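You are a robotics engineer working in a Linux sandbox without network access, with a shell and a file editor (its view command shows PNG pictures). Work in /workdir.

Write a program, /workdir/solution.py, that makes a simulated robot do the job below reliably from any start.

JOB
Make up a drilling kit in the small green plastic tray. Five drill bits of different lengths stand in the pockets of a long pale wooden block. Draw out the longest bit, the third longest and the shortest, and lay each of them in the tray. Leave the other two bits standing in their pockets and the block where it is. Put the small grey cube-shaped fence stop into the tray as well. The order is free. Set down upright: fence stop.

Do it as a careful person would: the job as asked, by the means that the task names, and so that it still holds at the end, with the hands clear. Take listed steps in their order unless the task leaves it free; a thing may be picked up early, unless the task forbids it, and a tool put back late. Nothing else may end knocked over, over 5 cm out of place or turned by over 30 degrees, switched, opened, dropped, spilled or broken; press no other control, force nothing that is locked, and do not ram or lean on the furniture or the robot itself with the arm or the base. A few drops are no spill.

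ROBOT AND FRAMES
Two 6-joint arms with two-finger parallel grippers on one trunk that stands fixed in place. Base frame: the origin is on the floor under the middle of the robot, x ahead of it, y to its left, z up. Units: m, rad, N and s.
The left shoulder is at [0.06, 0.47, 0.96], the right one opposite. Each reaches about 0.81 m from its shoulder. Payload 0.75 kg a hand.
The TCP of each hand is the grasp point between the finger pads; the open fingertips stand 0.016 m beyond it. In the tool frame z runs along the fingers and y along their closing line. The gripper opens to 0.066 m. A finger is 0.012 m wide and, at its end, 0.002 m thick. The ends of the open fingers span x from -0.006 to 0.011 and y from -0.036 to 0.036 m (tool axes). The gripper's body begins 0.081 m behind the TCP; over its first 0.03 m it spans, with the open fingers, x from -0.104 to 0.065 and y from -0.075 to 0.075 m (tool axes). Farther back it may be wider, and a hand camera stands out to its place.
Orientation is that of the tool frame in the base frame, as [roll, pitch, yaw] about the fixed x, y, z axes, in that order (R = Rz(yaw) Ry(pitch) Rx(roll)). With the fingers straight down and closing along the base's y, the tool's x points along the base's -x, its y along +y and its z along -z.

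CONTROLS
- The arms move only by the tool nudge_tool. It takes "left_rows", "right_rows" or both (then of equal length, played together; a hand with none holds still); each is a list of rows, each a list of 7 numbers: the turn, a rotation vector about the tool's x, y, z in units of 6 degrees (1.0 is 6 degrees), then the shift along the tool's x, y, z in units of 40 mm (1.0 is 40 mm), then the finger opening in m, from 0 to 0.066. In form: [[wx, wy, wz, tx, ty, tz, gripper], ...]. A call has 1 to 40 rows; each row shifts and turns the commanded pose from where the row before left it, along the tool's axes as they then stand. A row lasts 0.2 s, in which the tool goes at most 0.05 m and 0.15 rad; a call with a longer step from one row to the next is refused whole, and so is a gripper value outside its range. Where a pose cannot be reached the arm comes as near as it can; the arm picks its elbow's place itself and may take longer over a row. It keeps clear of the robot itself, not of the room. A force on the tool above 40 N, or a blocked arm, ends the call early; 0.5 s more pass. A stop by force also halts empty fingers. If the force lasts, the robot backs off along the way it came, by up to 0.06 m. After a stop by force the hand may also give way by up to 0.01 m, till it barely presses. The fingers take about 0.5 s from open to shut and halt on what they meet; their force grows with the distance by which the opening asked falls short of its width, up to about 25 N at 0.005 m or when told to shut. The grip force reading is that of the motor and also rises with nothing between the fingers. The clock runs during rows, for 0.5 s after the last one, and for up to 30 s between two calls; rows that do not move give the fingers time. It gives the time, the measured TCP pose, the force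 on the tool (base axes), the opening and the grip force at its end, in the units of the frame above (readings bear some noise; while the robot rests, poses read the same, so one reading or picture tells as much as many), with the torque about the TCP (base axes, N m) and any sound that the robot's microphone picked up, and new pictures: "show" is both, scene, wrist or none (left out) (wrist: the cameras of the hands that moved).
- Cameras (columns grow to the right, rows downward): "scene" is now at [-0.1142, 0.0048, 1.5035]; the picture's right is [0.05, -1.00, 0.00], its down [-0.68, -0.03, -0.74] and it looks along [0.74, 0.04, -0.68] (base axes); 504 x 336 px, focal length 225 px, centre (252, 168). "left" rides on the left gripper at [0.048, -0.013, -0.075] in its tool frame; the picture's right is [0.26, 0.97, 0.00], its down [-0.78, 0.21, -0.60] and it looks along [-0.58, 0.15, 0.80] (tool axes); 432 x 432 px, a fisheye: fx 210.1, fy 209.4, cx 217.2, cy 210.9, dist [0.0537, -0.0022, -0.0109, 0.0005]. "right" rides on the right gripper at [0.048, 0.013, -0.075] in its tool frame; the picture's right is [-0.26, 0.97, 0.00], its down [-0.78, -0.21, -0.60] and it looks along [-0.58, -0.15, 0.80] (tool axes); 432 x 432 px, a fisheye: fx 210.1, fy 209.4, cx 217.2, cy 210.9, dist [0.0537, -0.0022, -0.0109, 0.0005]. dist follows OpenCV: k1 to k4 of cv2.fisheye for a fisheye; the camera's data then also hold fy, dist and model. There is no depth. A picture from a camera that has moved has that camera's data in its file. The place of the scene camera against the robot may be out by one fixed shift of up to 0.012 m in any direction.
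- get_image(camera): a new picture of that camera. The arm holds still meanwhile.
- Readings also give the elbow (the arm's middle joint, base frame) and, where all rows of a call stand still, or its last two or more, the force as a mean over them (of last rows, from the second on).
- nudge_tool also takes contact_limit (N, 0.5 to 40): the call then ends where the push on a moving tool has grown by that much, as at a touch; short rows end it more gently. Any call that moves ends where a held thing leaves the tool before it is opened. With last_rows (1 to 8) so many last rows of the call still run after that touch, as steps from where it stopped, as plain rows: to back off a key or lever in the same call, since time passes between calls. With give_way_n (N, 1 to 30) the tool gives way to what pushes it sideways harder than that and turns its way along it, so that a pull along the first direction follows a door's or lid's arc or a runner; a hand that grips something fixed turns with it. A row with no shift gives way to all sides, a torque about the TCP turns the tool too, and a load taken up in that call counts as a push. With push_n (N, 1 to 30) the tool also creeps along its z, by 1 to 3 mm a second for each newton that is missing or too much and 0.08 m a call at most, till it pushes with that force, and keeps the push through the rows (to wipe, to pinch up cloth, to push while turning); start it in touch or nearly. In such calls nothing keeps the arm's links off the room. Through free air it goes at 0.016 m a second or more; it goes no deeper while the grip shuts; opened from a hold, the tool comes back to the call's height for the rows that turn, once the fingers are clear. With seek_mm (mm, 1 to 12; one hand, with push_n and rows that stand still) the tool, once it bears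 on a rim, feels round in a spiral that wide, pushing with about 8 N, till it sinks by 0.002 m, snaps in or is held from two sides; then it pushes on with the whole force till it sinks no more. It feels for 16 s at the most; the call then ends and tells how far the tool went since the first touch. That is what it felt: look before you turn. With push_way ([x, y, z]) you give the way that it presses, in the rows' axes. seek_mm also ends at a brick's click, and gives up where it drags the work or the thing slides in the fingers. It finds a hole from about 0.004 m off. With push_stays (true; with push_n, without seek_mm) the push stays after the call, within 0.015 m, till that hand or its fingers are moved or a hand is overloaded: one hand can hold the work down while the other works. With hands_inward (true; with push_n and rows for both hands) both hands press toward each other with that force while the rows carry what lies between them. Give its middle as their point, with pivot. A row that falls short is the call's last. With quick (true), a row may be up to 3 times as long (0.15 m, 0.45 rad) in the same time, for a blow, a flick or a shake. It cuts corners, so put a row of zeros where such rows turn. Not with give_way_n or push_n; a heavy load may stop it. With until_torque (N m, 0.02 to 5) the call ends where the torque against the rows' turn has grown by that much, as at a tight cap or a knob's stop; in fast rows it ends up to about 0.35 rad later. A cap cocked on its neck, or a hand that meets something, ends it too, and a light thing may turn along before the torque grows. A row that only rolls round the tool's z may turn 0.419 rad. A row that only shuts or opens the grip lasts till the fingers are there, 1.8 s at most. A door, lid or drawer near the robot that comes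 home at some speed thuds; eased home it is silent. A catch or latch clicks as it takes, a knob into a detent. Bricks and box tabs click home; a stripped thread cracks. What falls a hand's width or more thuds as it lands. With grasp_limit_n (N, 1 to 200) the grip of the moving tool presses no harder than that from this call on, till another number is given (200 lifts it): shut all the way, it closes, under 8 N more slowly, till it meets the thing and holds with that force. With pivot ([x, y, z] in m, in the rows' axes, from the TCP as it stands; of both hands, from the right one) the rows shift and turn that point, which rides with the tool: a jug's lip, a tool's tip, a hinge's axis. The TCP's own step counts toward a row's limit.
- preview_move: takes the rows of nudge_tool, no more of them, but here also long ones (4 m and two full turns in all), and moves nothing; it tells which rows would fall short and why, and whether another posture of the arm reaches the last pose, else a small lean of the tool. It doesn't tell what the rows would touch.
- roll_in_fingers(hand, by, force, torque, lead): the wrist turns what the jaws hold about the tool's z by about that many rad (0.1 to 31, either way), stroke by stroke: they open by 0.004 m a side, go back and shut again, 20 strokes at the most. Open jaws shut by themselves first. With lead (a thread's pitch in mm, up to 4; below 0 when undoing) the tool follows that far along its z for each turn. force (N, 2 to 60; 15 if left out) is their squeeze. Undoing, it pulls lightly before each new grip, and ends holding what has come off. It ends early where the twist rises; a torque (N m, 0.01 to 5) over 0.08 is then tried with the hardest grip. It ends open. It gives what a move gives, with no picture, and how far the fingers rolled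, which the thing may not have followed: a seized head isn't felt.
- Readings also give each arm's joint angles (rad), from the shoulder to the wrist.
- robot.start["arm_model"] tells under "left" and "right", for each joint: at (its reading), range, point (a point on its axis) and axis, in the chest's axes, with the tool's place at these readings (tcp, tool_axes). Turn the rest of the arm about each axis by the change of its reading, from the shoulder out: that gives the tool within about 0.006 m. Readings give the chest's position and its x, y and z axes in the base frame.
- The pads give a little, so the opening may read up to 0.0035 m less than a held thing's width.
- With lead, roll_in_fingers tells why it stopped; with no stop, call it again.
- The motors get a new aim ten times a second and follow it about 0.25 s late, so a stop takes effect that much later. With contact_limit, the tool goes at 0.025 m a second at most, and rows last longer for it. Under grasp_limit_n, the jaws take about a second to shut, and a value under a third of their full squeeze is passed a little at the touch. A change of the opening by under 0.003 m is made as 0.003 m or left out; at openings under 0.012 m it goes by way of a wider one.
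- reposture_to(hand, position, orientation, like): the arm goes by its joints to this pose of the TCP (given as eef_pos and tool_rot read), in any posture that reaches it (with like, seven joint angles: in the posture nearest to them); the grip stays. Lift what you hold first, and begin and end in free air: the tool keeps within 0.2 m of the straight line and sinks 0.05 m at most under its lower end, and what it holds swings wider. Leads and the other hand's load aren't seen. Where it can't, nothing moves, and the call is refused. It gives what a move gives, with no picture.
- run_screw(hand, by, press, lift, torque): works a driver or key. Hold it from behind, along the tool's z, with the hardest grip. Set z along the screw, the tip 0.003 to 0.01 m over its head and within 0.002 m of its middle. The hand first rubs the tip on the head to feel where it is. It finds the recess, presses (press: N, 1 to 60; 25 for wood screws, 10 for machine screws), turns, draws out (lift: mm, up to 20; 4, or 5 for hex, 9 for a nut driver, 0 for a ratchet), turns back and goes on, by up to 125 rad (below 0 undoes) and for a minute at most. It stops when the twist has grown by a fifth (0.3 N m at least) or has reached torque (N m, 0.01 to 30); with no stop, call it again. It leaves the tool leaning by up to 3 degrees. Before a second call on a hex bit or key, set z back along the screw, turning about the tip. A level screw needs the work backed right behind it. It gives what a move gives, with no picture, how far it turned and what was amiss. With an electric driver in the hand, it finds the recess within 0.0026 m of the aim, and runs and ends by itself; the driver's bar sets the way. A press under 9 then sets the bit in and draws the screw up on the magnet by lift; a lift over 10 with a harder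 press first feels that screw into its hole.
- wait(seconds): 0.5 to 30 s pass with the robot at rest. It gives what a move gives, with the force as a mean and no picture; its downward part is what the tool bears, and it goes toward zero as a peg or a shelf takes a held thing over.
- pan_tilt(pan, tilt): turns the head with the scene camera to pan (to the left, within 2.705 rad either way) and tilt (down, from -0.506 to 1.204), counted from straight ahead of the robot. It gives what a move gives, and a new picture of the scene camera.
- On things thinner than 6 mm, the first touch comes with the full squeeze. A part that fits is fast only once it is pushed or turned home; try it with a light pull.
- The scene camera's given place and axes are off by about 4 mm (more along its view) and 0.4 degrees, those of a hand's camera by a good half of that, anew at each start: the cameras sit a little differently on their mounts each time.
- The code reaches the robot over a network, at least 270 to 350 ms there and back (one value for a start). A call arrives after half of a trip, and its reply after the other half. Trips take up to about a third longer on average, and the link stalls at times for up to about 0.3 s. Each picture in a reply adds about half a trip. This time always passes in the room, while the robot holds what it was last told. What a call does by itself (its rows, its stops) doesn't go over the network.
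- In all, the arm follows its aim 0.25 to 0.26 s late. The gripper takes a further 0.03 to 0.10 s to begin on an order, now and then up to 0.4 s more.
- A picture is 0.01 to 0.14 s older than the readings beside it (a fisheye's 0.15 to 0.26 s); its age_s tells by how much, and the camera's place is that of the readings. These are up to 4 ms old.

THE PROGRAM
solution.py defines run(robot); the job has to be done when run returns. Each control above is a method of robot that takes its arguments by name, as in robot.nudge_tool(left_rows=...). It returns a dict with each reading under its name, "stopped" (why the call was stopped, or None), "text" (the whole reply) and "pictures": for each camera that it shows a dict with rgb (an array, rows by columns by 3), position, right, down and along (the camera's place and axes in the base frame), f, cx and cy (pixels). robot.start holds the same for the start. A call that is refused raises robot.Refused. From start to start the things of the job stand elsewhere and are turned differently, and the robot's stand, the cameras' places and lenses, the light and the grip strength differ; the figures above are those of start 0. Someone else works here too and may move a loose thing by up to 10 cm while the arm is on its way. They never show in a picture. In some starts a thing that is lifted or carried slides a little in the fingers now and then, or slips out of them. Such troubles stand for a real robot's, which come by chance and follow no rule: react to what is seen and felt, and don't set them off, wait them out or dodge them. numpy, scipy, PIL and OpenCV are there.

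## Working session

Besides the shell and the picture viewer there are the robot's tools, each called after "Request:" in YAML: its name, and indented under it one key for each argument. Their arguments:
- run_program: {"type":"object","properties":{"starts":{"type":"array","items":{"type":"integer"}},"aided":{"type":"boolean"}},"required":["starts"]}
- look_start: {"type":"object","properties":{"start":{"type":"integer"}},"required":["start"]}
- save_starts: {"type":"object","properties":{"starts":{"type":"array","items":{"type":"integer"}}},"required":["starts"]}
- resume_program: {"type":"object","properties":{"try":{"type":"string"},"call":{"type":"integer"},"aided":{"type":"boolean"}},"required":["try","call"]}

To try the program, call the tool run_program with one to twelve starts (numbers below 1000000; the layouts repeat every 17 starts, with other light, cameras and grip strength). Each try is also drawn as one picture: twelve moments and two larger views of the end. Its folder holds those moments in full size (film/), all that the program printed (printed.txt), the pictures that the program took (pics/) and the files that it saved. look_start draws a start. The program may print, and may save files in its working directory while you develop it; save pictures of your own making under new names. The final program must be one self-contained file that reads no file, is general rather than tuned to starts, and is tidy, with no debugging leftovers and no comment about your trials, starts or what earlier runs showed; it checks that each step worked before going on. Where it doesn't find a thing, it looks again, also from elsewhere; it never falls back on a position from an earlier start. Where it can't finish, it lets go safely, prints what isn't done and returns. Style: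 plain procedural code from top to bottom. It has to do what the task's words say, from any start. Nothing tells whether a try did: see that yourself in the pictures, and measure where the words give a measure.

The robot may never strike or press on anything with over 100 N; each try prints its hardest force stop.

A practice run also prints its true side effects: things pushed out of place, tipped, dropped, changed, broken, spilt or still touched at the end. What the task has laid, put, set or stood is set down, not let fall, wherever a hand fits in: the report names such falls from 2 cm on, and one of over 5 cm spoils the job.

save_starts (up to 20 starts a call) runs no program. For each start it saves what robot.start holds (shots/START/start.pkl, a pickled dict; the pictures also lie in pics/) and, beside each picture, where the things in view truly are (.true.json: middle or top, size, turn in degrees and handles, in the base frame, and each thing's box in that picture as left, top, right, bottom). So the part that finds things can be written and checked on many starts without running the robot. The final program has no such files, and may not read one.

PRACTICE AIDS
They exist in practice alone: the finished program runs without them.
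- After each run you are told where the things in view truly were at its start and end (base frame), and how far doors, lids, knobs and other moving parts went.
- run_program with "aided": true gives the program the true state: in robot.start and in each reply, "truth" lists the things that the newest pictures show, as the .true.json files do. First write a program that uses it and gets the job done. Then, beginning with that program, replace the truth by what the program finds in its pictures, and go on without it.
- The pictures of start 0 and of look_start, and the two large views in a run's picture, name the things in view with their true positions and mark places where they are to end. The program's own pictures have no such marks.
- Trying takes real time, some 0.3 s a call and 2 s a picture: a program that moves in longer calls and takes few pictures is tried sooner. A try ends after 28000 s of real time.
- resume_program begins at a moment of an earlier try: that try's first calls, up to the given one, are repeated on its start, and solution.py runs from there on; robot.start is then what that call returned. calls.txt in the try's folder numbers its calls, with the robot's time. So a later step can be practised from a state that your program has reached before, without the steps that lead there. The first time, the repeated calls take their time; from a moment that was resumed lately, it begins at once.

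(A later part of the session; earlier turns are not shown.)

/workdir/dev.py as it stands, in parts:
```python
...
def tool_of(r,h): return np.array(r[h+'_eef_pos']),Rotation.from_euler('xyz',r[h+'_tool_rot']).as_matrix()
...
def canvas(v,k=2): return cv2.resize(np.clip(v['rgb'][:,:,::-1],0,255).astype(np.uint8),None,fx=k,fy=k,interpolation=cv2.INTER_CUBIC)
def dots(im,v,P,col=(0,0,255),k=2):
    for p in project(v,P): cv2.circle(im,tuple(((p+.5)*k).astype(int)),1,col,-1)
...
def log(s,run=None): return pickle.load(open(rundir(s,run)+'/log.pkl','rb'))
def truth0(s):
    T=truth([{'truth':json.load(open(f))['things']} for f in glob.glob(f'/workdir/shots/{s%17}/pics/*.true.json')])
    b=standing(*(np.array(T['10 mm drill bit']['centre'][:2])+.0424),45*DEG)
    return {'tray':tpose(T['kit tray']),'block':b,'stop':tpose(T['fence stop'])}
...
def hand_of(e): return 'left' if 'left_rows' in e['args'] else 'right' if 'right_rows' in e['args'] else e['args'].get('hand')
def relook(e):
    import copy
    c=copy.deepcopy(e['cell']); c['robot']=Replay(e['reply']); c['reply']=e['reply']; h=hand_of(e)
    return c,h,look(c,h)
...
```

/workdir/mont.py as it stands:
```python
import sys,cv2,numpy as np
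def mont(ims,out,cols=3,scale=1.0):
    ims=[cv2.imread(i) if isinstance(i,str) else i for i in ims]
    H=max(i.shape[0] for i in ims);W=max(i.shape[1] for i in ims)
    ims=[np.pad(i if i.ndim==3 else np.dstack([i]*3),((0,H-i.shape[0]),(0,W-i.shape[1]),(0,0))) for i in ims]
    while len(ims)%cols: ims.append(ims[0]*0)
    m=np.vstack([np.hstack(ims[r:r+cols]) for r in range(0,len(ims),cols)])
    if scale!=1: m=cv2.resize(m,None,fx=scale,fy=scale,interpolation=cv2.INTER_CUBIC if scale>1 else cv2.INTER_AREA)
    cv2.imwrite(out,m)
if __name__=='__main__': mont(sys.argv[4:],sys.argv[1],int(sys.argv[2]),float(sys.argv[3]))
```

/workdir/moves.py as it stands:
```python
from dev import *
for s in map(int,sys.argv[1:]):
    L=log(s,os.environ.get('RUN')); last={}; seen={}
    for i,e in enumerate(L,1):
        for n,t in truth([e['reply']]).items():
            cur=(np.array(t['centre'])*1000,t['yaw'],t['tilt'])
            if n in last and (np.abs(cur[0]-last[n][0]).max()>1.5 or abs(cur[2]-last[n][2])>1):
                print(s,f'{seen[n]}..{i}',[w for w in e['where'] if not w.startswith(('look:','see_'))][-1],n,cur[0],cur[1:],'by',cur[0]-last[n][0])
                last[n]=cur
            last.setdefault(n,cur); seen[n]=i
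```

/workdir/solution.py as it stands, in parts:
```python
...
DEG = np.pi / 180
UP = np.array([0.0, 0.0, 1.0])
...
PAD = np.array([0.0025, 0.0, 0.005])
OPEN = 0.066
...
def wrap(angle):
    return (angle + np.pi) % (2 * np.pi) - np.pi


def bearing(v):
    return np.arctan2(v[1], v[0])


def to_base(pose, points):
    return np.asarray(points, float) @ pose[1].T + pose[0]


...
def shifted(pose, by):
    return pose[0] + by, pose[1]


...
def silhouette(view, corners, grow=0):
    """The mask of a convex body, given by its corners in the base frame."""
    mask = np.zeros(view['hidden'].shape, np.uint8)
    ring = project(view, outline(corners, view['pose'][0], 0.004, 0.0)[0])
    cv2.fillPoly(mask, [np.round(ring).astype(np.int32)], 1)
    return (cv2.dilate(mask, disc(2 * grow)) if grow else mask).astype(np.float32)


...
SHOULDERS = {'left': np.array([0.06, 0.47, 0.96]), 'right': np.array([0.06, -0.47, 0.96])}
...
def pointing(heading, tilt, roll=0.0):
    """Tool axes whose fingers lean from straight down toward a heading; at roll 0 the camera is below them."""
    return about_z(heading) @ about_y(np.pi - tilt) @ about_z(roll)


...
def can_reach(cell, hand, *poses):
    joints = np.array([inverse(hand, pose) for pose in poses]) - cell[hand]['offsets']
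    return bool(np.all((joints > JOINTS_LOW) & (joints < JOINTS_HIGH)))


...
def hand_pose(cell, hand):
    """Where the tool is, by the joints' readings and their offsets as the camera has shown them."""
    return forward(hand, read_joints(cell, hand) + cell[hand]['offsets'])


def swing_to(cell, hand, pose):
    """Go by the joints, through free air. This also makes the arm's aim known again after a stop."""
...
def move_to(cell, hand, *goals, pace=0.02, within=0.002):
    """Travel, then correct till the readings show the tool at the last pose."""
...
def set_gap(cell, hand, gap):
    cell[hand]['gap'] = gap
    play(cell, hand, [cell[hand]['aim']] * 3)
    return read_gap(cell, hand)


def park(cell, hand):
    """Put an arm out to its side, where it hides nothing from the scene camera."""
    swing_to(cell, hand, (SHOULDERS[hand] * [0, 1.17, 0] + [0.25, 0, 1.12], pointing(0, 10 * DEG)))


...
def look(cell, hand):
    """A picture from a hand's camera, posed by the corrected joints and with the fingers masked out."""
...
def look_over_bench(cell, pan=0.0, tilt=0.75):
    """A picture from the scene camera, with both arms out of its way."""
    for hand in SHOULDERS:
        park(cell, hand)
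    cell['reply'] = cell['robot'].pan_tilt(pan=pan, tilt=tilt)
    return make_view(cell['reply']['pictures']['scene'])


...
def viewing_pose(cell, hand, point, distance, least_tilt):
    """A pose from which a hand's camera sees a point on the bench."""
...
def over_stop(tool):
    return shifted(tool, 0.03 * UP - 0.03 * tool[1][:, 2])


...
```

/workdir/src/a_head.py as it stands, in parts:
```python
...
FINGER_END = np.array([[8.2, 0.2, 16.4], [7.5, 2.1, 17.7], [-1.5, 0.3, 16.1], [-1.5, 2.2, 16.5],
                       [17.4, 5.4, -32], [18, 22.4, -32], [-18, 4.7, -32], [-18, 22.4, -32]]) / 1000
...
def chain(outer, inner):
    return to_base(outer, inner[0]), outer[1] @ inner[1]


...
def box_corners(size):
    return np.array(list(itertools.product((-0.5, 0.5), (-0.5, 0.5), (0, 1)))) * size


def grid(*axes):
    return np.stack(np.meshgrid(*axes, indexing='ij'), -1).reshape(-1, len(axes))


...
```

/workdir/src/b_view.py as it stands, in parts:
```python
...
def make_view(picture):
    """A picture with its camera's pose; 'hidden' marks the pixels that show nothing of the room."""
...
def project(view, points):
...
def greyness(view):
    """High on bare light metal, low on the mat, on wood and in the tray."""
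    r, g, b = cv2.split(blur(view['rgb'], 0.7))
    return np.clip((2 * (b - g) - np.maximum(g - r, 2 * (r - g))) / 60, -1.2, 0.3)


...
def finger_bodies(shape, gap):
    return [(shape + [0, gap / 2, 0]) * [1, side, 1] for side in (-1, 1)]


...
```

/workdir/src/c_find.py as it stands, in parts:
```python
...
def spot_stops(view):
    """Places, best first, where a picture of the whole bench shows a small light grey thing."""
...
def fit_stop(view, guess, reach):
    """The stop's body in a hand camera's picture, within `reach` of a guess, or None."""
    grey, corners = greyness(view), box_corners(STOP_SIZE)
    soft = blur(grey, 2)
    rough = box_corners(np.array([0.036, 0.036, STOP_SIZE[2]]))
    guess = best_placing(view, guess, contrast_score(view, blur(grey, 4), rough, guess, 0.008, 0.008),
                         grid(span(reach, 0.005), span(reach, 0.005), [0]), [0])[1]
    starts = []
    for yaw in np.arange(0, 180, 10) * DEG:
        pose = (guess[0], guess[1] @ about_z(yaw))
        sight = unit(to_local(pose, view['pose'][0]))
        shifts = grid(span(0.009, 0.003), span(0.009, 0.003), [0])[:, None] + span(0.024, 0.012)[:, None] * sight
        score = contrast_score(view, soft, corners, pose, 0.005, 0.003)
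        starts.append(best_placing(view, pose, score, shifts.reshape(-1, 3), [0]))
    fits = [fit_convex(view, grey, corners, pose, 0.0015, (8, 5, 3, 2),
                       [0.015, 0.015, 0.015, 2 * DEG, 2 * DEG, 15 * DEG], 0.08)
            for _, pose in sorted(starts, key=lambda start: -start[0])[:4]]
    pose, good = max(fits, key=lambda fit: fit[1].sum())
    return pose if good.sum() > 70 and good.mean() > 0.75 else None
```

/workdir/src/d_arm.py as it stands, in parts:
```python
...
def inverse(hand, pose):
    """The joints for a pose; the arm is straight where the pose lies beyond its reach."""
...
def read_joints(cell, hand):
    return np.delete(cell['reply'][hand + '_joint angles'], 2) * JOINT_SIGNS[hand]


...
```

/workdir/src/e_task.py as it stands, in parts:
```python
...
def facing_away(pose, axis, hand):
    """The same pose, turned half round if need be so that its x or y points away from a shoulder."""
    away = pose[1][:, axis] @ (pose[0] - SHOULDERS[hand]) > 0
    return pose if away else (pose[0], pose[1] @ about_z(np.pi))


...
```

View /workdir/my/m.png

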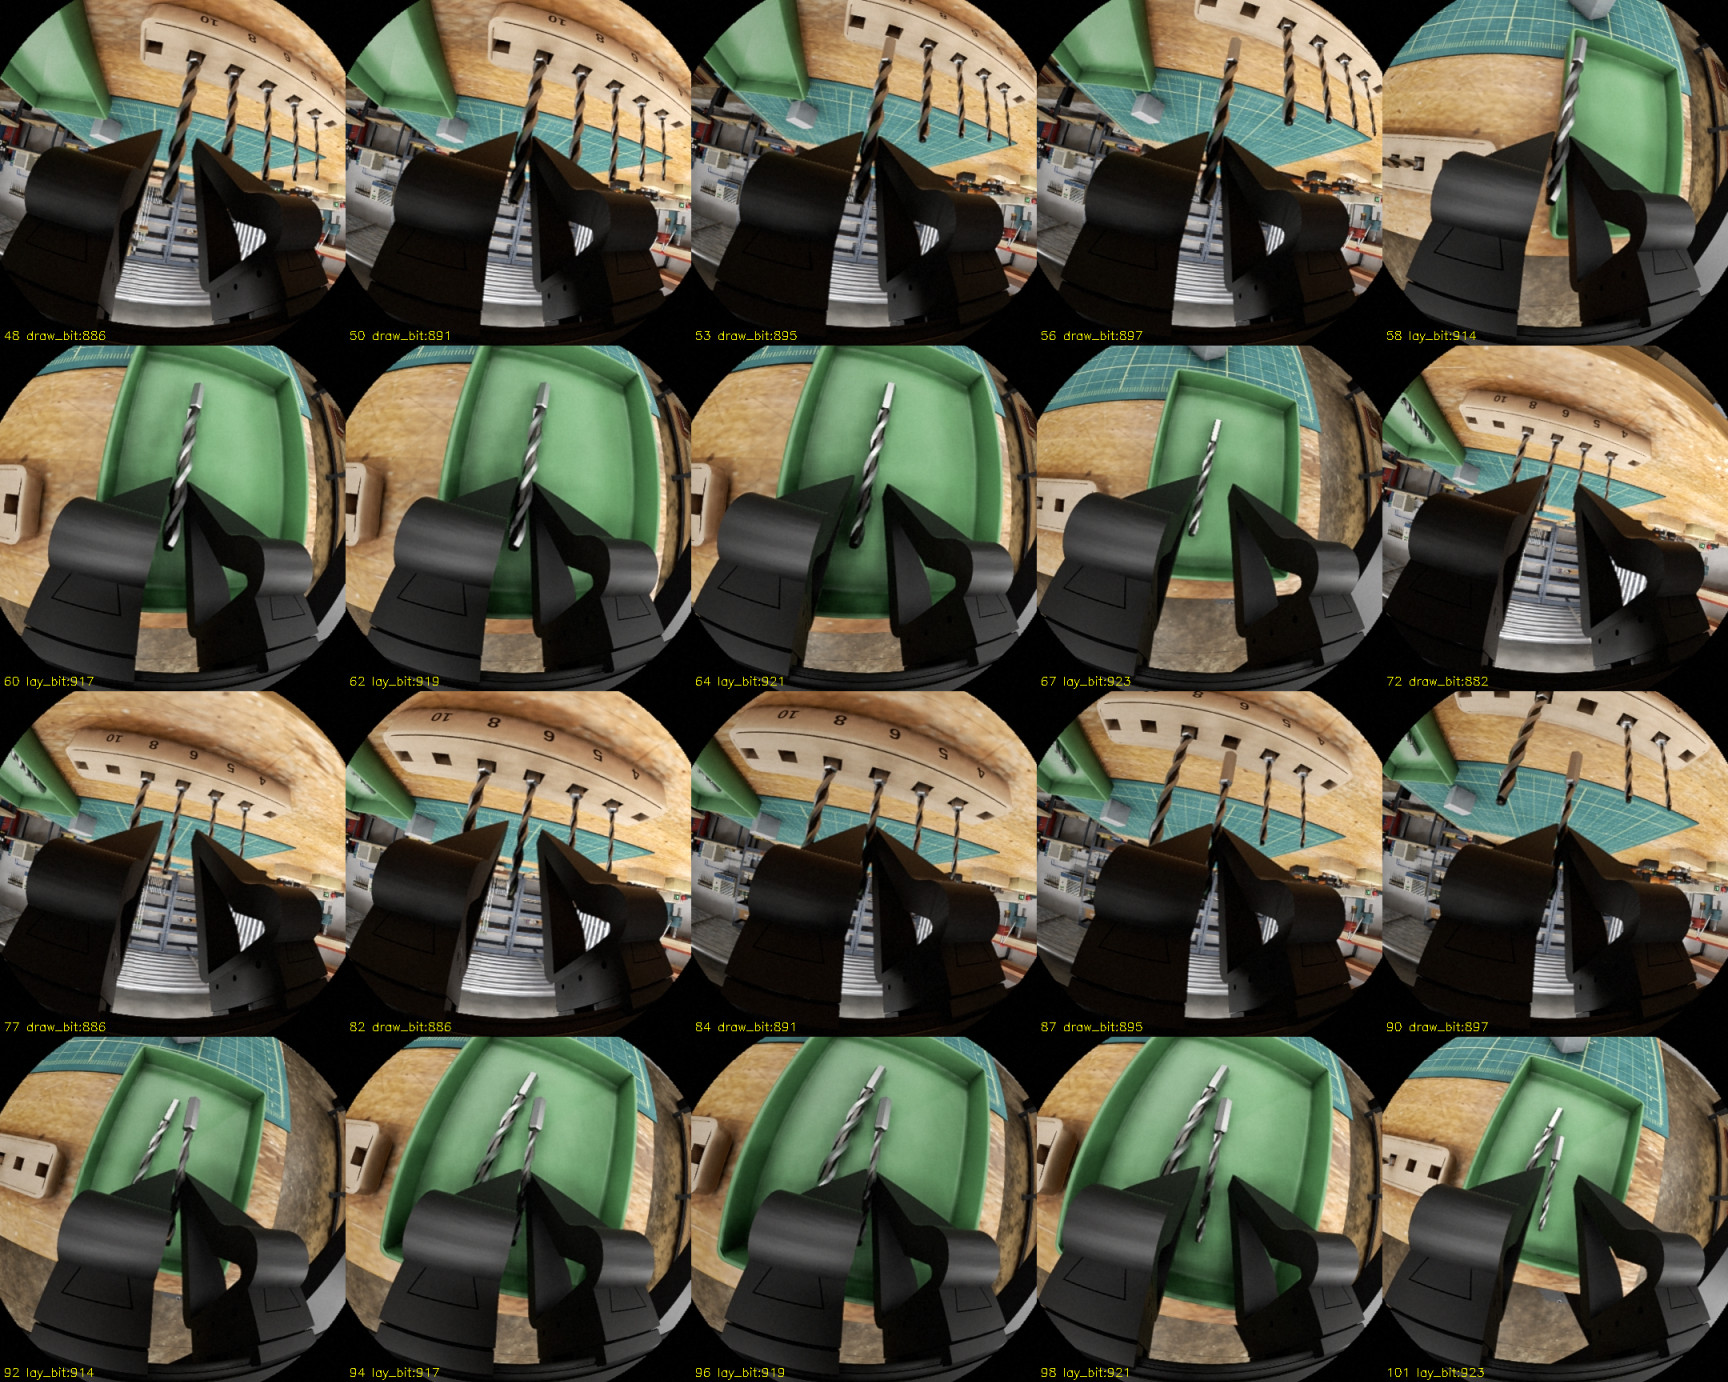

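```bash
cd /workdir && python3 - <<'E'
s=open('src/c_find.py').read()
s=s.replace('''    pose, good = max(fits, key=lambda fit: fit[1].sum())
    return pose if good.sum() > 70 and good.mean() > 0.75 else None
''','''    pose, good = max(fits, key=lambda fit: fit[1].sum())
    inside = (silhouette(view, to_base(pose, corners)) > 0) & (view['hidden'] == 0)
    return pose if good.sum() > 70 and good.mean() > 0.7 and np.percentile(grey[inside], 25) > -0.5 else None
''')
open('src/c_find.py','w').write(s)
E
cat > x_pinch.py <<'E'

def run(robot):
    cell = {'robot': robot, 'reply': robot.start}
    for hand in SHOULDERS:
        cell[hand] = {'aim': None, 'ways': np.zeros(6), 'offsets': np.zeros(6), 'mount': None, 'gap': OPEN}
    view = look_over_bench(cell)
    hand = 'right'
    cell['stop'] = spot_stops(view)[0][1]
    if robot.start['left_eef_pos'][1] > 0.5:
        robot.pan_tilt(pan=-0.5, tilt=0.5)
        for roll in (0, 45, 90, -90):
            swing_to(cell, hand, (np.array([0.27, -0.12, 1.17]), pointing(1.0, 25 * DEG, roll * DEG)))
            robot.get_image(camera='scene')
        swing_to(cell, 'left', (np.array([0.3, 0.03, 1.13]), pointing(-1.5, 50 * DEG)))
        for roll in (0, 90, -90):
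            swing_to(cell, hand, (np.array([0.3, -0.17, 1.03]), pointing(1.0, 5 * DEG, roll * DEG)))
            robot.get_image(camera='left')
        park(cell, 'left')
    for axis, skew, tilt in ((0, 15, 45), (0, -25, 45), (0, 35, 45), (1, 15, 45), (1, -25, 45), (1, 35, 45)):
      try:
        set_gap(cell, hand, OPEN)
        move_to(cell, hand, viewing_pose(cell, hand, cell['stop'][0] + 0.02 * UP, 0.14, 30 * DEG), within=0.01)
        view = look(cell, hand)
        stop = fit_stop(view, cell['stop'], 0.04) or fit_stop(view, cell['stop'], 0.12)
        toward = bearing(stop[0] - SHOULDERS[hand])
        headings = [bearing(stop[1][:, axis]) + h + sk * DEG for h in (0, np.pi) for sk in (skew, -skew)]
        heading = min(headings, key=lambda h: abs(wrap(h - toward)))
        for t in (tilt, 30, 20, 10):
            axes = pointing(heading, t * DEG)
            if can_reach(cell, hand, (stop[0] + 0.03 * UP, axes), over_stop((stop[0] + 0.03 * UP, axes))): break
        for k in range(3):
            tool = to_base(stop, [0, 0, 0.028]) - axes @ PAD, axes
            move_to(cell, hand, shifted(tool, 0.045 * UP) if k < 2 else tool, pace=0.012)
            view = look(cell, hand)
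            stop = fit_stop(view, stop, 0.015) or fit_stop(view, stop, 0.1) or stop
        before = wrap(2 * (bearing(stop[1][:, axis]) - heading)) / 2 / DEG
        gap = set_gap(cell, hand, 0.0)
        after = fit_stop(look(cell, hand), stop, 0.015)
        print(axis, skew, 'tilt', t, 'before', round(before), 'gap', round(gap * 1000, 1), 'after', None if after is None else (round(wrap(2 * (bearing(after[1][:, axis]) - heading)) / 2 / DEG), after[1][:2, 2] / DEG))
        set_gap(cell, hand, OPEN)
        cell['stop'] = after or stop
        move_to(cell, hand, shifted(tool, 0.06 * UP), within=0.01)
      except Trouble as t:
        print(t); swing_to(cell, hand, shifted(hand_pose(cell, hand), 0.1 * UP))
E
cat src/[a-y]_*.py x_pinch.py src/z_dev.py > solution.py
```

```text
(no output)
```

Request:
run_program:
  starts: [1,5]
  aided: true

```text
start 1: the program ran to its end; ended at 202 s after 116 calls; force stops 0; side effects: none; picture: runs/006_start1/film.png
truly, at the start (base frame, m): 10 mm drill bit middle [0.502, 0.05, 0.924], turned -135.0 degrees; kit tray top [0.424, -0.099, 0.866], turned -45.0 degrees; 6 mm drill bit middle [0.544, 0.092, 0.912], turned -135.0 degrees; fence stop middle [0.555, -0.269, 0.884], turned 45.0 degrees; kit tray middle [0.424, -0.099, 0.877], turned -45.0 degrees; 8 mm drill bit middle [0.523, 0.071, 0.918], turned -135.0 degrees; drill bit block middle [0.544, 0.092, 0.872], turned -135.0 degrees
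truly, at the end (base frame, m): 10 mm drill bit middle [0.502, 0.05, 0.924], turned -135.0 degrees; kit tray top [0.424, -0.099, 0.866], turned -45.0 degrees; 6 mm drill bit middle [0.544, 0.092, 0.912], turned -135.0 degrees; fence stop middle [0.556, -0.262, 0.884], turned 37.0 degrees; kit tray middle [0.424, -0.099, 0.877], turned -45.0 degrees; cutting mat middle [0.767, -0.182, 0.861], turned -132.0 degrees; 8 mm drill bit middle [0.523, 0.071, 0.918], turned -135.0 degrees; drill bit block middle [0.544, 0.092, 0.872], turned -135.0 degrees; 5 mm drill bit middle [0.566, 0.113, 0.909], turned -135.0 degrees
0 15 tilt 30 before 15 gap 44.8 after (15, array([-1.1, -0.5]))
0 -25 tilt 30 before 24 gap 45.4 after None
0 35 tilt 45 before 35 gap 54.1 after (35, array([ 0.8, -0.9]))
1 15 tilt 45 before -14 gap 54.1 after (-27, array([5.6, 2.8]))
1 -25 tilt 45 before -20 gap 57.3 after None
1 35 tilt 45 before -35 gap 59.5 after None
calls 116 pictures 39

start 5: the program ran to its end; ended at 159 s after 84 calls; force stops 1, the hardest at 40 N; side effects: none; picture: runs/006_start5/film.png
truly, at the start (base frame, m): 10 mm drill bit middle [0.502, 0.05, 0.924], turned -135.0 degrees; kit tray top [0.424, -0.099, 0.866], turned -45.0 degrees; 6 mm drill bit middle [0.544, 0.092, 0.912], turned -135.0 degrees; 4 mm drill bit middle [0.587, 0.134, 0.906], turned -135.0 degrees; fence stop middle [0.583, -0.305, 0.884], turned -52.0 degrees; kit tray middle [0.424, -0.099, 0.877], turned -45.0 degrees; 8 mm drill bit middle [0.523, 0.071, 0.918], turned -135.0 degrees; drill bit block middle [0.544, 0.092, 0.872], turned -135.0 degrees; 5 mm drill bit middle [0.566, 0.113, 0.909], turned -135.0 degrees
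truly, at the end (base frame, m): 10 mm drill bit middle [0.502, 0.05, 0.924], turned -135.0 degrees; kit tray top [0.424, -0.099, 0.866], turned -45.0 degrees; 6 mm drill bit middle [0.544, 0.092, 0.912], turned -135.0 degrees; 4 mm drill bit middle [0.587, 0.134, 0.906], turned -135.0 degrees; fence stop middle [0.524, -0.305, 0.884], turned -39.0 degrees; kit tray middle [0.424, -0.099, 0.877], turned -45.0 degrees; cutting mat middle [0.767, -0.182, 0.861], turned -132.0 degrees; 8 mm drill bit middle [0.523, 0.071, 0.918], turned -135.0 degrees; drill bit block middle [0.544, 0.092, 0.872], turned -135.0 degrees; 5 mm drill bit middle [0.566, 0.113, 0.909], turned -135.0 degrees
call 13 STOPPED stopped in row 4 (right hand): the force on the tool passed its limit at 40 N (the readings are from after the stop); the commanded pose is now the measured one ['move_to:638', 'travel:632']
the right arm was stopped (stopped in row 4 (right hand): the force on the tool passed its limit at 40 N (the readings are from after the stop); the commanded pose is now the measured one)
0 -25 tilt 45 before -27 gap 45.5 after (-19, array([2.2, 0. ]))
0 35 tilt 45 before -38 gap 47.9 after (-25, array([0.8, 2.6]))
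1 15 tilt 45 before 9 gap 51.1 after (7, array([-1.8, -0.8]))
1 -25 tilt 30 before 25 gap 57.8 after (25, array([ 0.2, -0.5]))
1 35 tilt 30 before 35 gap 59.8 after (35, array([0.5, 0. ]))
calls 84 pictures 29
```

```bash
cd /workdir && python3 moves.py 5 | head; python3 show.py 5 4 16 | cut -c1-200; python3 - <<'E'
from dev import *
L=log(1); ims=[]
for i,e in enumerate(L):
    if e['name']=='get_image':
        r=L[i-1]['reply']; v=make_view(list(e['reply']['pictures'].values())[0]); im=canvas(v,2)
        tool=tool_of(r,'right')
        c=grid([-0.104,.065],[-.075,.075],[-.081,-.111])
        E=np.vstack([np.linspace(a,b,25) for a,b in itertools.combinations(c,2) if (np.abs(a-b)>1e-9).sum()==1])
        im=np.clip((im/255.)**0.55*255,0,255).astype(np.uint8)
        dots(im,v,to_base(tool,E)); dots(im,v,to_base(tool,np.vstack(finger_bodies(FINGER_END,.066))),(0,255,0))
        p=(project(v,to_base(tool,[0,0,-.08]))*2).astype(int); im=np.pad(im,((300,300),(300,300),(0,0)))
        ims.append(im[p[1]+60:p[1]+540,p[0]+60:p[0]+540])
mont(ims,'my/m.png',4)
E
```

```text
5 6..7 travel:632 fence stop [ 524. -304.  884.] (-49.0, 0) by [-59.   1.   0.]
5 10..11 travel:632 fence stop [ 507. -312.  888.] (-52.0, 31) by [-17.  -8.   4.]
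5 11..12 travel:632 fence stop [ 506. -311.  888.] (-52.0, 33) by [-1.  1.  0.]
5 12..13 travel:632 fence stop [ 506. -309.  888.] (-52.0, 34) by [0. 2. 0.]
5 13..14 swing_to:575 fence stop [ 517. -301.  884.] (-52.0, 0) by [11.  8. -4.]
5 26..27 set_gap:649 fence stop [ 519. -302.  884.] (-44.0, 1) by [ 2. -1.  0.]
5 39..40 set_gap:649 fence stop [ 524. -304.  884.] (-33.0, 0) by [ 5. -2.  0.]
5 52..53 set_gap:649 fence stop [ 523. -307.  884.] (-39.0, 0) by [-1. -3.  0.]
5 80..81 set_gap:649 fence stop [ 524. -305.  884.] (-39.0, 0) by [1. 2. 0.]
4 set_gap:649 g66   
5 move_to:638>travel g66  miss[-0.9 -0.  -0.2] 
6 look:663 g66  fit_stop[ 588.5 -300.7  856.5]130,[ 0.8 -0.1] (166, 1.0)
7 move_to:638>travel g66  miss[ 0.1 -0.6 -1.9] 
8 look:663 g66  fit_stop None fit_stop None (91, 0.55)
9 move_to:638>travel g66  miss[-0.   0.4 -0.7] 
10 look:663 g66  fit_stop None fit_stop[ 521.8 -312.7  859.6]-48,[2.6 0.4] (78, 0.94)
11 move_to:638>travel g66  miss[ 10.4 -10.6  21.7] 
12 move_to:638>travel g66  miss[  8.3 -10.1  20.6] 
13 move_to:638>travel g66 stopped in row 4 (right hand): the force on the tool passed its limit at 40 N (the readings are from after the stop); the commanded pose is now the measured one  
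14 swing_to:575 g66   
15 set_gap:649 g66   
16 move_to:638>travel g66  miss[-0.3  0.2  1.2] 
```

View /workdir/my/m.png

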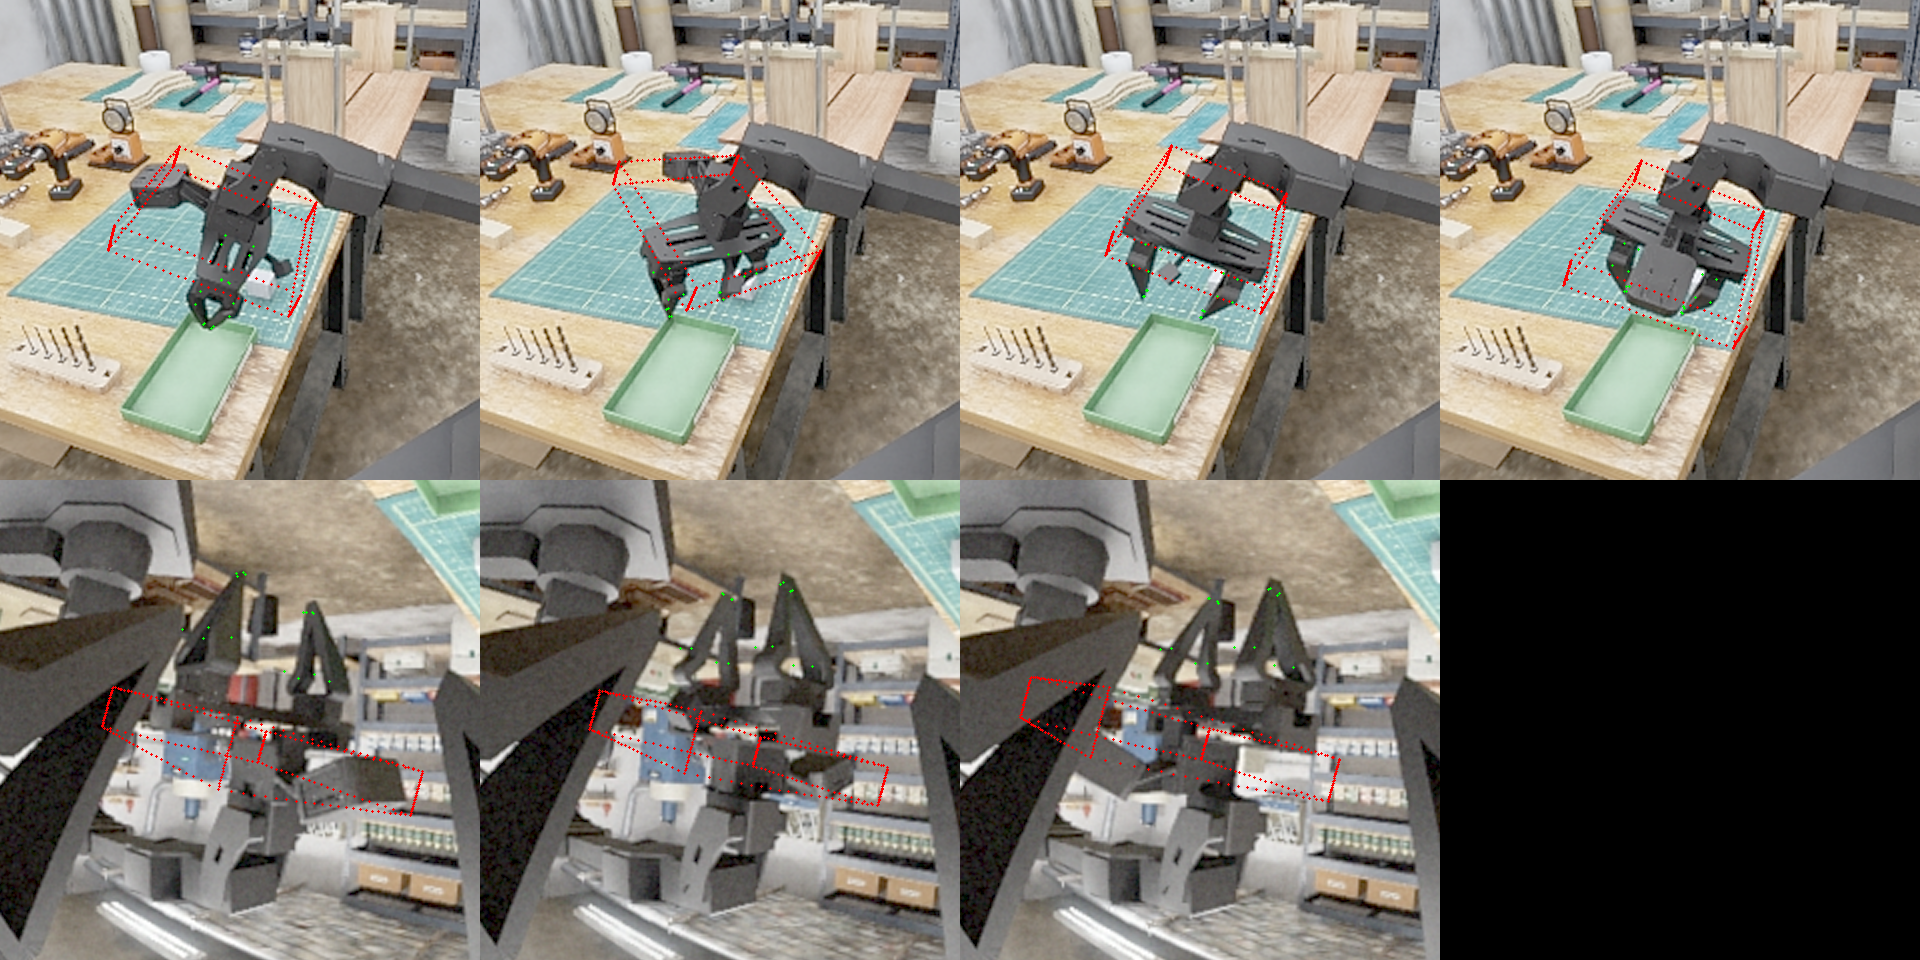

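```bash
cd /workdir && cat >> dev.py <<'E'
def edges(size,n=25):
    c=box_corners(size); return np.vstack([np.linspace(a,b,n) for a,b in itertools.combinations(c,2) if (np.abs(a-b)>1e-9).sum()==1])
E
cat > t22.py <<'E'
from dev import *
ims=[]
for s in (1,5):
    L=log(s,'006')
    for i,e in enumerate(L,1):
        N=[n for n in e['notes'] if n[0]=='fit_stop']
        if N and N[0][1] is None:
            c,h,v=relook(e); im=canvas(v); g=greyness(v)
            print(s,i,max(n[1] for n in e['notes'][1:] if n[0]=='refine'))
            ims+= [im[:560,150:750],cv2.resize(np.clip((g+1.2)*170,0,255).astype(np.uint8),None,fx=2,fy=2)[:560,150:750]]
mont(ims[:12],'my/m.png',6,0.55)
E
python3 t22.py
```

```text
1 52 (65, 0.54)
1 81 (89, 0.57)
1 99 (87, 0.66)
1 112 (94, 0.64)
1 114 (91, 0.7)
5 8 (91, 0.55)
5 10 (78, 0.94)
5 26 (71, 0.5)
```

View /workdir/my/m.png

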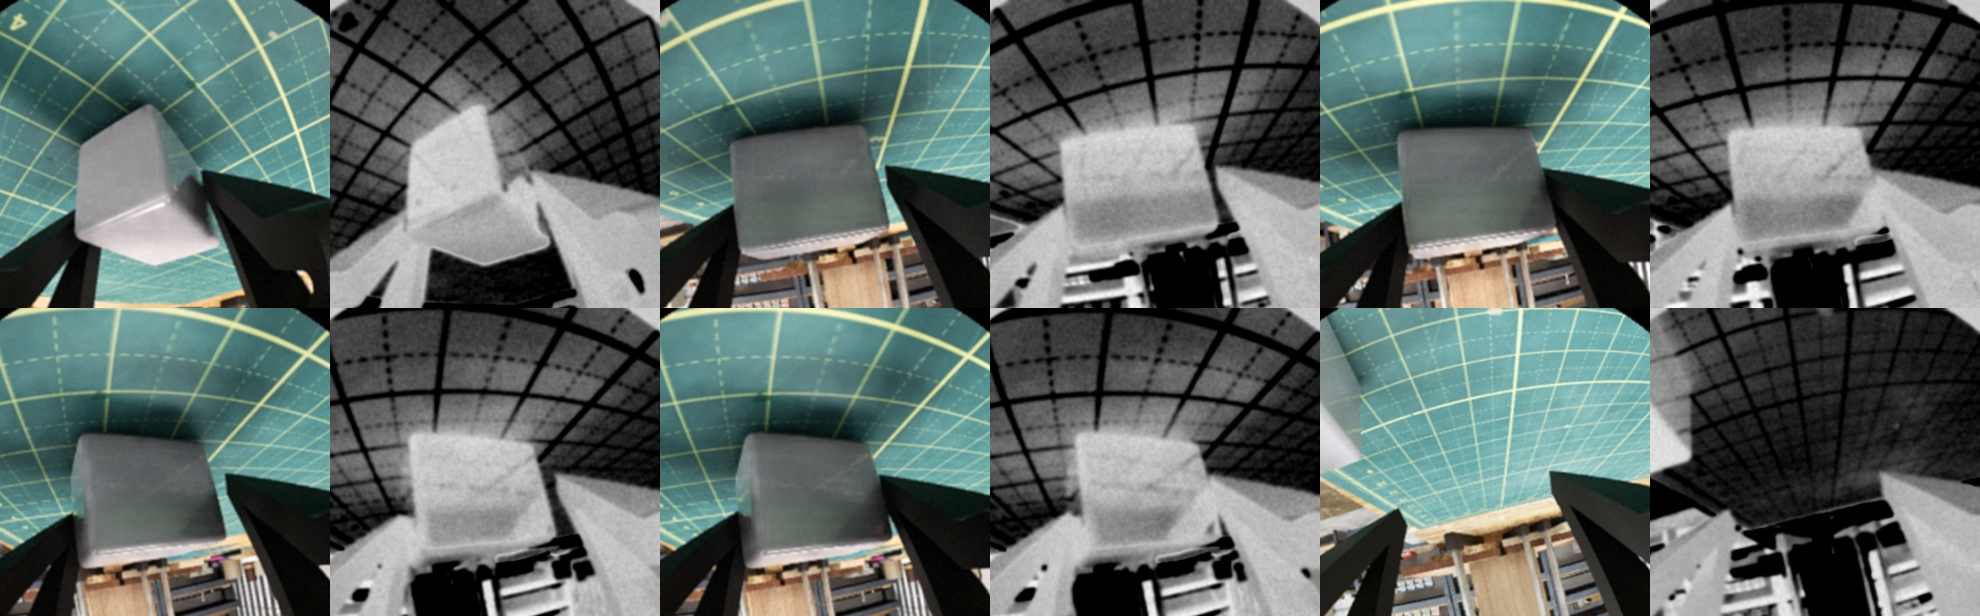

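```bash
cd /workdir && cat > t23.py <<'E'
from dev import *
for s in (6,9,12,3,8,13,2):
    T=truth0(s); b=facing_away(T['block'],1,'left'); tr=facing_away(T['tray'],0,'left')
    out=[]
    for tilt in (42,47):
        axes=b[1]@pointing(np.pi/2,tilt*DEG)
        for z in (0.06,0.125,0.19):
            P=np.linspace(to_base(b,[-.06,0.03 if z==.125 else -0.05,z]),to_base(tr,[0,-.028,z]),30)
            Q=np.array([inverse('left',(p,axes)) for p in P])/DEG
            out.append(f'{tilt}/{z}: q5 {Q[:,4].min():.0f} q3 {Q[:,2].min():.0f} q4 {Q[0,3]:.0f}..{Q[-1,3]:.0f}')
    print(s,' | '.join(out))
    for hd in (-15,-5,0,5,15):
        print('    ',hd,[ (inverse('left',chain(tr,(np.array([u,v,z]),pointing(hd*DEG,38*DEG,np.pi))))/DEG)[3:].round() for u,v,z in((-.045,.028,.02),(-.045,-.028,.02),(0,.028,.125),(0,-.028,.125))])
for s,run in((1,'005'),(4,'005'),(1,'006'),(5,'006')):
    L=log(s,run); D={}
    for a,e,n in zip(L,L[1:],L[2:]):
        h=hand_of(e)
        if e['name']!='nudge_tool' or n['cell'] is None or h+'_joint angles' not in a['reply'] or n['cell'][h]['aim'] is None: continue
        q0=read_joints({'reply':a['reply']},h);q1=read_joints({'reply':e['reply']},h); lag=(q1-n['cell'][h]['aim'])/DEG; w=n['cell'][h]['ways']
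        for j in range(6):
            if (q1-q0)[j]*w[j]>.5*DEG: D.setdefault((h,w[j],j),[]).append(lag[j])
    for h in('left','right'):
        for w in(1,-1):
            if (h,w,0) in D: print(s,h,w,[np.percentile(D.get((h,w,j),[0]),[15,50,85]).round(2).tolist() for j in range(6)])
E
python3 t23.py; python3 moves.py 1 | head -3; RUN=005 python3 moves.py 1 | head
```

```text
6 42/0.06: q5 17 q3 74 q4 -38..25 | 42/0.125: q5 33 q3 67 q4 -18..20 | 42/0.19: q5 40 q3 56 q4 -20..16 | 47/0.06: q5 9 q3 79 q4 -58..35 | 47/0.125: q5 25 q3 73 q4 -25..27 | 47/0.19: q5 32 q3 64 q4 -26..21
     -15 [array([  -7.,   21., -170.]), array([  4.,  23., 174.]), array([  -5.,   43., -172.]), array([  1.,  45., 179.])]
     -5 [array([ 14.,  22., 160.]), array([ 22.,  26., 148.]), array([  6.,  44., 170.]), array([ 11.,  47., 162.])]
     0 [array([ 23.,  24., 147.]), array([ 28.,  28., 138.]), array([ 12.,  45., 161.]), array([ 16.,  49., 154.])]
     5 [array([ 30.,  27., 136.]), array([ 33.,  32., 129.]), array([ 16.,  47., 153.]), array([ 20.,  51., 147.])]
     15 [array([ 38.,  34., 120.]), array([ 38.,  39., 115.]), array([ 24.,  52., 139.]), array([ 26.,  58., 134.])]
9 42/0.06: q5 17 q3 74 q4 -38..25 | 42/0.125: q5 33 q3 67 q4 -18..20 | 42/0.19: q5 40 q3 56 q4 -20..16 | 47/0.06: q5 9 q3 79 q4 -58..35 | 47/0.125: q5 25 q3 73 q4 -25..27 | 47/0.19: q5 32 q3 64 q4 -26..21
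     -15 [array([  -7.,   21., -170.]), array([  4.,  23., 174.]), array([  -5.,   43., -172.]), array([  1.,  45., 179.])]
     -5 [array([ 14.,  22., 160.]), array([ 22.,  26., 148.]), array([  6.,  44., 170.]), array([ 11.,  47., 162.])]
     0 [array([ 23.,  24., 147.]), array([ 28.,  28., 138.]), array([ 12.,  45., 161.]), array([ 16.,  49., 154.])]
     5 [array([ 30.,  27., 136.]), array([ 33.,  32., 129.]), array([ 16.,  47., 153.]), array([ 20.,  51., 147.])]
     15 [array([ 38.,  34., 120.]), array([ 38.,  39., 115.]), array([ 24.,  52., 139.]), array([ 26.,  58., 134.])]
12 42/0.06: q5 21 q3 44 q4 -21..21 | 42/0.125: q5 40 q3 31 q4 -10..18 | 42/0.19: q5 42 q3 11 q4 -11..16 | 47/0.06: q5 13 q3 52 q4 -36..28 | 47/0.125: q5 31 q3 43 q4 -14..23 | 47/0.19: q5 34 q3 20 q4 -15..19
     -15 [array([  0.,  29., 180.]), array([  7.,  33., 169.]), array([  -1.,   56., -179.]), array([  3.,  63., 175.])]
     -5 [array([ 15.,  31., 157.]), array([ 19.,  36., 150.]), array([  8.,  57., 167.]), array([ 11.,  70., 163.])]
     0 [array([ 21.,  34., 147.]), array([ 24.,  39., 142.]), array([ 12.,  59., 160.]), array([ 14.,  72., 157.])]
     5 [array([ 26.,  36., 139.]), array([ 27.,  43., 134.]), array([ 16.,  62., 154.]), array([ 18.,  74., 152.])]
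     15 [array([ 32.,  44., 125.]), array([ 32.,  51., 123.]), array([ 22.,  73., 144.]), array([ 24.,  77., 141.])]
3 42/0.06: q5 19 q3 79 q4 -41..20 | 42/0.125: q5 34 q3 72 q4 -22..16 | 42/0.19: q5 41 q3 62 q4 -24..13 | 47/0.06: q5 11 q3 84 q4 -57..31 | 47/0.125: q5 25 q3 78 q4 -30..21 | 47/0.19: q5 33 q3 69 q4 -31..16
     -15 [array([ -18.,   21., -155.]), array([  -6.,   21., -172.]), array([ -10.,   43., -164.]), array([  -4.,   43., -174.])]
     -5 [array([  4.,  20., 174.]), array([ 15.,  22., 159.]), array([  1.,  42., 178.]), array([  7.,  44., 169.])]
     0 [array([ 15.,  21., 159.]), array([ 24.,  24., 146.]), array([  7.,  43., 169.]), array([ 12.,  45., 160.])]
     5 [array([ 24.,  23., 146.]), array([ 30.,  27., 135.]), array([ 12.,  44., 160.]), array([ 17.,  47., 152.])]
     15 [array([ 36.,  29., 126.]), array([ 38.,  34., 119.]), array([ 21.,  48., 144.]), array([ 24.,  53., 138.])]
8 42/0.06: q5 29 q3 11 q4 -22..13 | 42/0.125: q5 52 q3 11 q4 -11..12 | 42/0.19: q5 50 q3 11 q4 -14..12 | 47/0.06: q5 20 q3 31 q4 -32..18 | 47/0.125: q5 41 q3 11 q4 -14..14 | 47/0.19: q5 41 q3 11 q4 -18..14
     -15 [array([  -6.,   37., -170.]), array([  -0.,   40., -179.]), array([  -4.,   69., -173.]), array([  -1.,   69., -178.])]
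     -5 [array([  6.,  37., 170.]), array([ 11.,  41., 163.]), array([  3.,  69., 175.]), array([  7.,  69., 169.])]
     0 [array([ 12.,  38., 161.]), array([ 16.,  43., 154.]), array([  7.,  70., 169.]), array([ 11.,  70., 163.])]
     5 [array([ 17.,  41., 152.]), array([ 20.,  46., 147.]), array([ 11.,  71., 162.]), array([ 14.,  71., 157.])]
     15 [array([ 25.,  47., 138.]), array([ 26.,  54., 134.]), array([ 18.,  73., 151.]), array([ 21.,  75., 146.])]
13 42/0.06: q5 34 q3 37 q4 -28..7 | 42/0.125: q5 55 q3 11 q4 -16..5 | 42/0.19: q5 56 q3 11 q4 -20..5 | 47/0.06: q5 25 q3 47 q4 -37..9 | 47/0.125: q5 43 q3 11 q4 -19..7 | 47/0.19: q5 46 q3 11 q4 -25..6
     -15 [array([ -17.,   38., -153.]), array([ -11.,   37., -163.]), array([ -11.,   71., -163.]), array([  -7.,   70., -169.])]
     -5 [array([  -5.,   35., -173.]), array([  2.,  35., 177.]), array([  -3.,   69., -175.]), array([  1.,  69., 179.])]
     0 [array([  2.,  35., 177.]), array([  8.,  36., 167.]), array([  1.,  69., 178.]), array([  5.,  70., 173.])]
     5 [array([  8.,  35., 167.]), array([ 14.,  38., 158.]), array([  5.,  70., 172.]), array([  9.,  70., 167.])]
     15 [array([ 20.,  39., 149.]), array([ 23.,  43., 142.]), array([ 13.,  71., 160.]), array([ 16.,  72., 155.])]
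2 42/0.06: q5 26 q3 64 q4 -35..10 | 42/0.125: q5 41 q3 41 q4 -20..8 | 42/0.19: q5 48 q3 43 q4 -24..6 | 47/0.06: q5 18 q3 70 q4 -47..14 | 47/0.125: q5 32 q3 51 q4 -26..10 | 47/0.19: q5 39 q3 53 q4 -30..8
     -15 [array([ -21.,   29., -148.]), array([ -14.,   28., -160.]), array([ -13.,   53., -159.]), array([  -8.,   52., -166.])]
     -5 [array([  -6.,   26., -171.]), array([  3.,  27., 176.]), array([  -4.,   50., -174.]), array([  1.,  51., 178.])]
     0 [array([  3.,  26., 176.]), array([ 11.,  27., 163.]), array([  1.,  50., 178.]), array([  6.,  52., 170.])]
     5 [array([ 11.,  27., 164.]), array([ 19.,  29., 152.]), array([  6.,  51., 170.]), array([ 11.,  53., 163.])]
     15 [array([ 25.,  31., 142.]), array([ 29.,  35., 134.]), array([ 15.,  54., 155.]), array([ 19.,  58., 149.])]
1 left 1 [[-0.16, -0.14, -0.07], [0.25, 0.41, 0.62], [-0.41, -0.14, 0.02], [-0.36, -0.08, 0.33], [-0.33, -0.18, 0.31], [-0.35, -0.18, 0.45]]
1 left -1 [[0.0, 0.13, 0.19], [2.61, 2.89, 2.98], [0.46, 0.77, 1.03], [-0.24, 0.03, 0.29], [0.1, 0.36, 0.56], [-0.28, 0.2, 0.55]]
1 right 1 [[-0.22, -0.16, -0.14], [0.16, 0.37, 0.48], [-0.46, -0.19, -0.15], [-0.47, -0.41, -0.35], [-0.37, -0.16, -0.1], [-0.39, -0.32, -0.02]]
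1 right -1 [[0.12, 0.19, 0.22], [2.67, 2.82, 2.91], [0.7, 0.94, 1.06], [-0.11, 0.04, 0.19], [0.28, 0.43, 0.62], [0.0, 0.02, 0.24]]
4 left 1 [[-0.07, -0.04, -0.01], [0.31, 0.37, 0.47], [-0.38, -0.03, 0.15], [-0.38, -0.04, 0.1], [-0.26, 0.11, 0.49], [-0.04, 0.15, 0.28]]
4 left -1 [[0.04, 0.14, 0.21], [2.55, 2.74, 2.94], [0.38, 0.78, 1.0], [-0.12, 0.12, 0.24], [0.13, 0.36, 0.6], [0.04, 0.25, 0.62]]
4 right 1 [[-0.25, -0.25, -0.25], [0.14, 0.28, 0.4], [-0.28, -0.28, -0.28], [-0.16, -0.1, -0.05], [-0.41, -0.03, 0.11], [-0.48, -0.47, -0.31]]
4 right -1 [[0.05, 0.14, 0.19], [2.99, 3.0, 3.0], [0.76, 0.89, 1.11], [0.52, 0.52, 0.52], [0.49, 0.49, 0.49], [0.18, 0.18, 0.18]]
1 right 1 [[-0.27, -0.19, -0.17], [0.22, 0.33, 0.41], [-0.36, -0.19, -0.08], [-0.27, -0.05, 0.16], [-0.37, -0.19, -0.14], [-0.67, -0.27, -0.18]]
1 right -1 [[0.12, 0.19, 0.24], [2.29, 2.45, 2.68], [0.45, 0.73, 0.97], [0.26, 0.43, 0.83], [0.24, 0.43, 0.67], [-0.1, 0.09, 0.37]]
5 right 1 [[-0.17, -0.11, -0.0], [0.21, 0.29, 0.38], [-0.35, -0.13, 0.06], [-0.58, -0.13, 0.25], [-0.43, -0.21, -0.07], [-0.49, -0.22, 0.14]]
5 right -1 [[0.13, 0.19, 0.28], [1.88, 2.06, 2.23], [0.62, 0.72, 0.96], [-0.16, 0.22, 0.48], [0.1, 0.32, 0.57], [-0.24, 0.13, 0.61]]
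1 33..34 set_gap:649 fence stop [ 554. -267.  884.] (45.0, 0) by [-1.  2.  0.]
1 50..51 set_gap:649 fence stop [ 555. -264.  885.] (37.0, 1) by [1. 3. 1.]
1 112..113 set_gap:649 fence stop [ 556. -262.  884.] (37.0, 0) by [ 1.  2. -1.]
1 23..24 set_gap:648 fence stop [ 553. -268.  884.] (45.0, 1) by [-2.  1.  0.]
1 25..26 travel:631 fence stop [ 550. -267.  931.] (46.0, 0) by [-3.  1. 47.]
1 27..28 travel:631 fence stop [ 469. -140.  954.] (136.0, 6) by [-81. 127.  23.]
1 28..29 travel:631 fence stop [ 468. -139.  949.] (136.0, 7) by [-1.  1. -5.]
1 30..31 travel:631 fence stop [ 457. -146.  889.] (135.0, 5) by [-11.  -7. -60.]
1 33..34 put_stop:837 fence stop [ 458. -144.  888.] (135.0, 4) by [ 1.  2. -1.]
1 34..35 set_gap:648 fence stop [ 458. -144.  888.] (135.0, 1) by [0. 0. 0.]
1 60..61 travel:631 10 mm drill bit [502.  50. 948.] (-135.0, 1) by [ 0.  0. 24.]
1 61..62 travel:631 10 mm drill bit [501.  49. 952.] (-135.0, 1) by [-1. -1.  4.]
1 63..64 travel:631 10 mm drill bit [516.  35. 966.] (-135.0, 1) by [ 15. -14.  14.]
```

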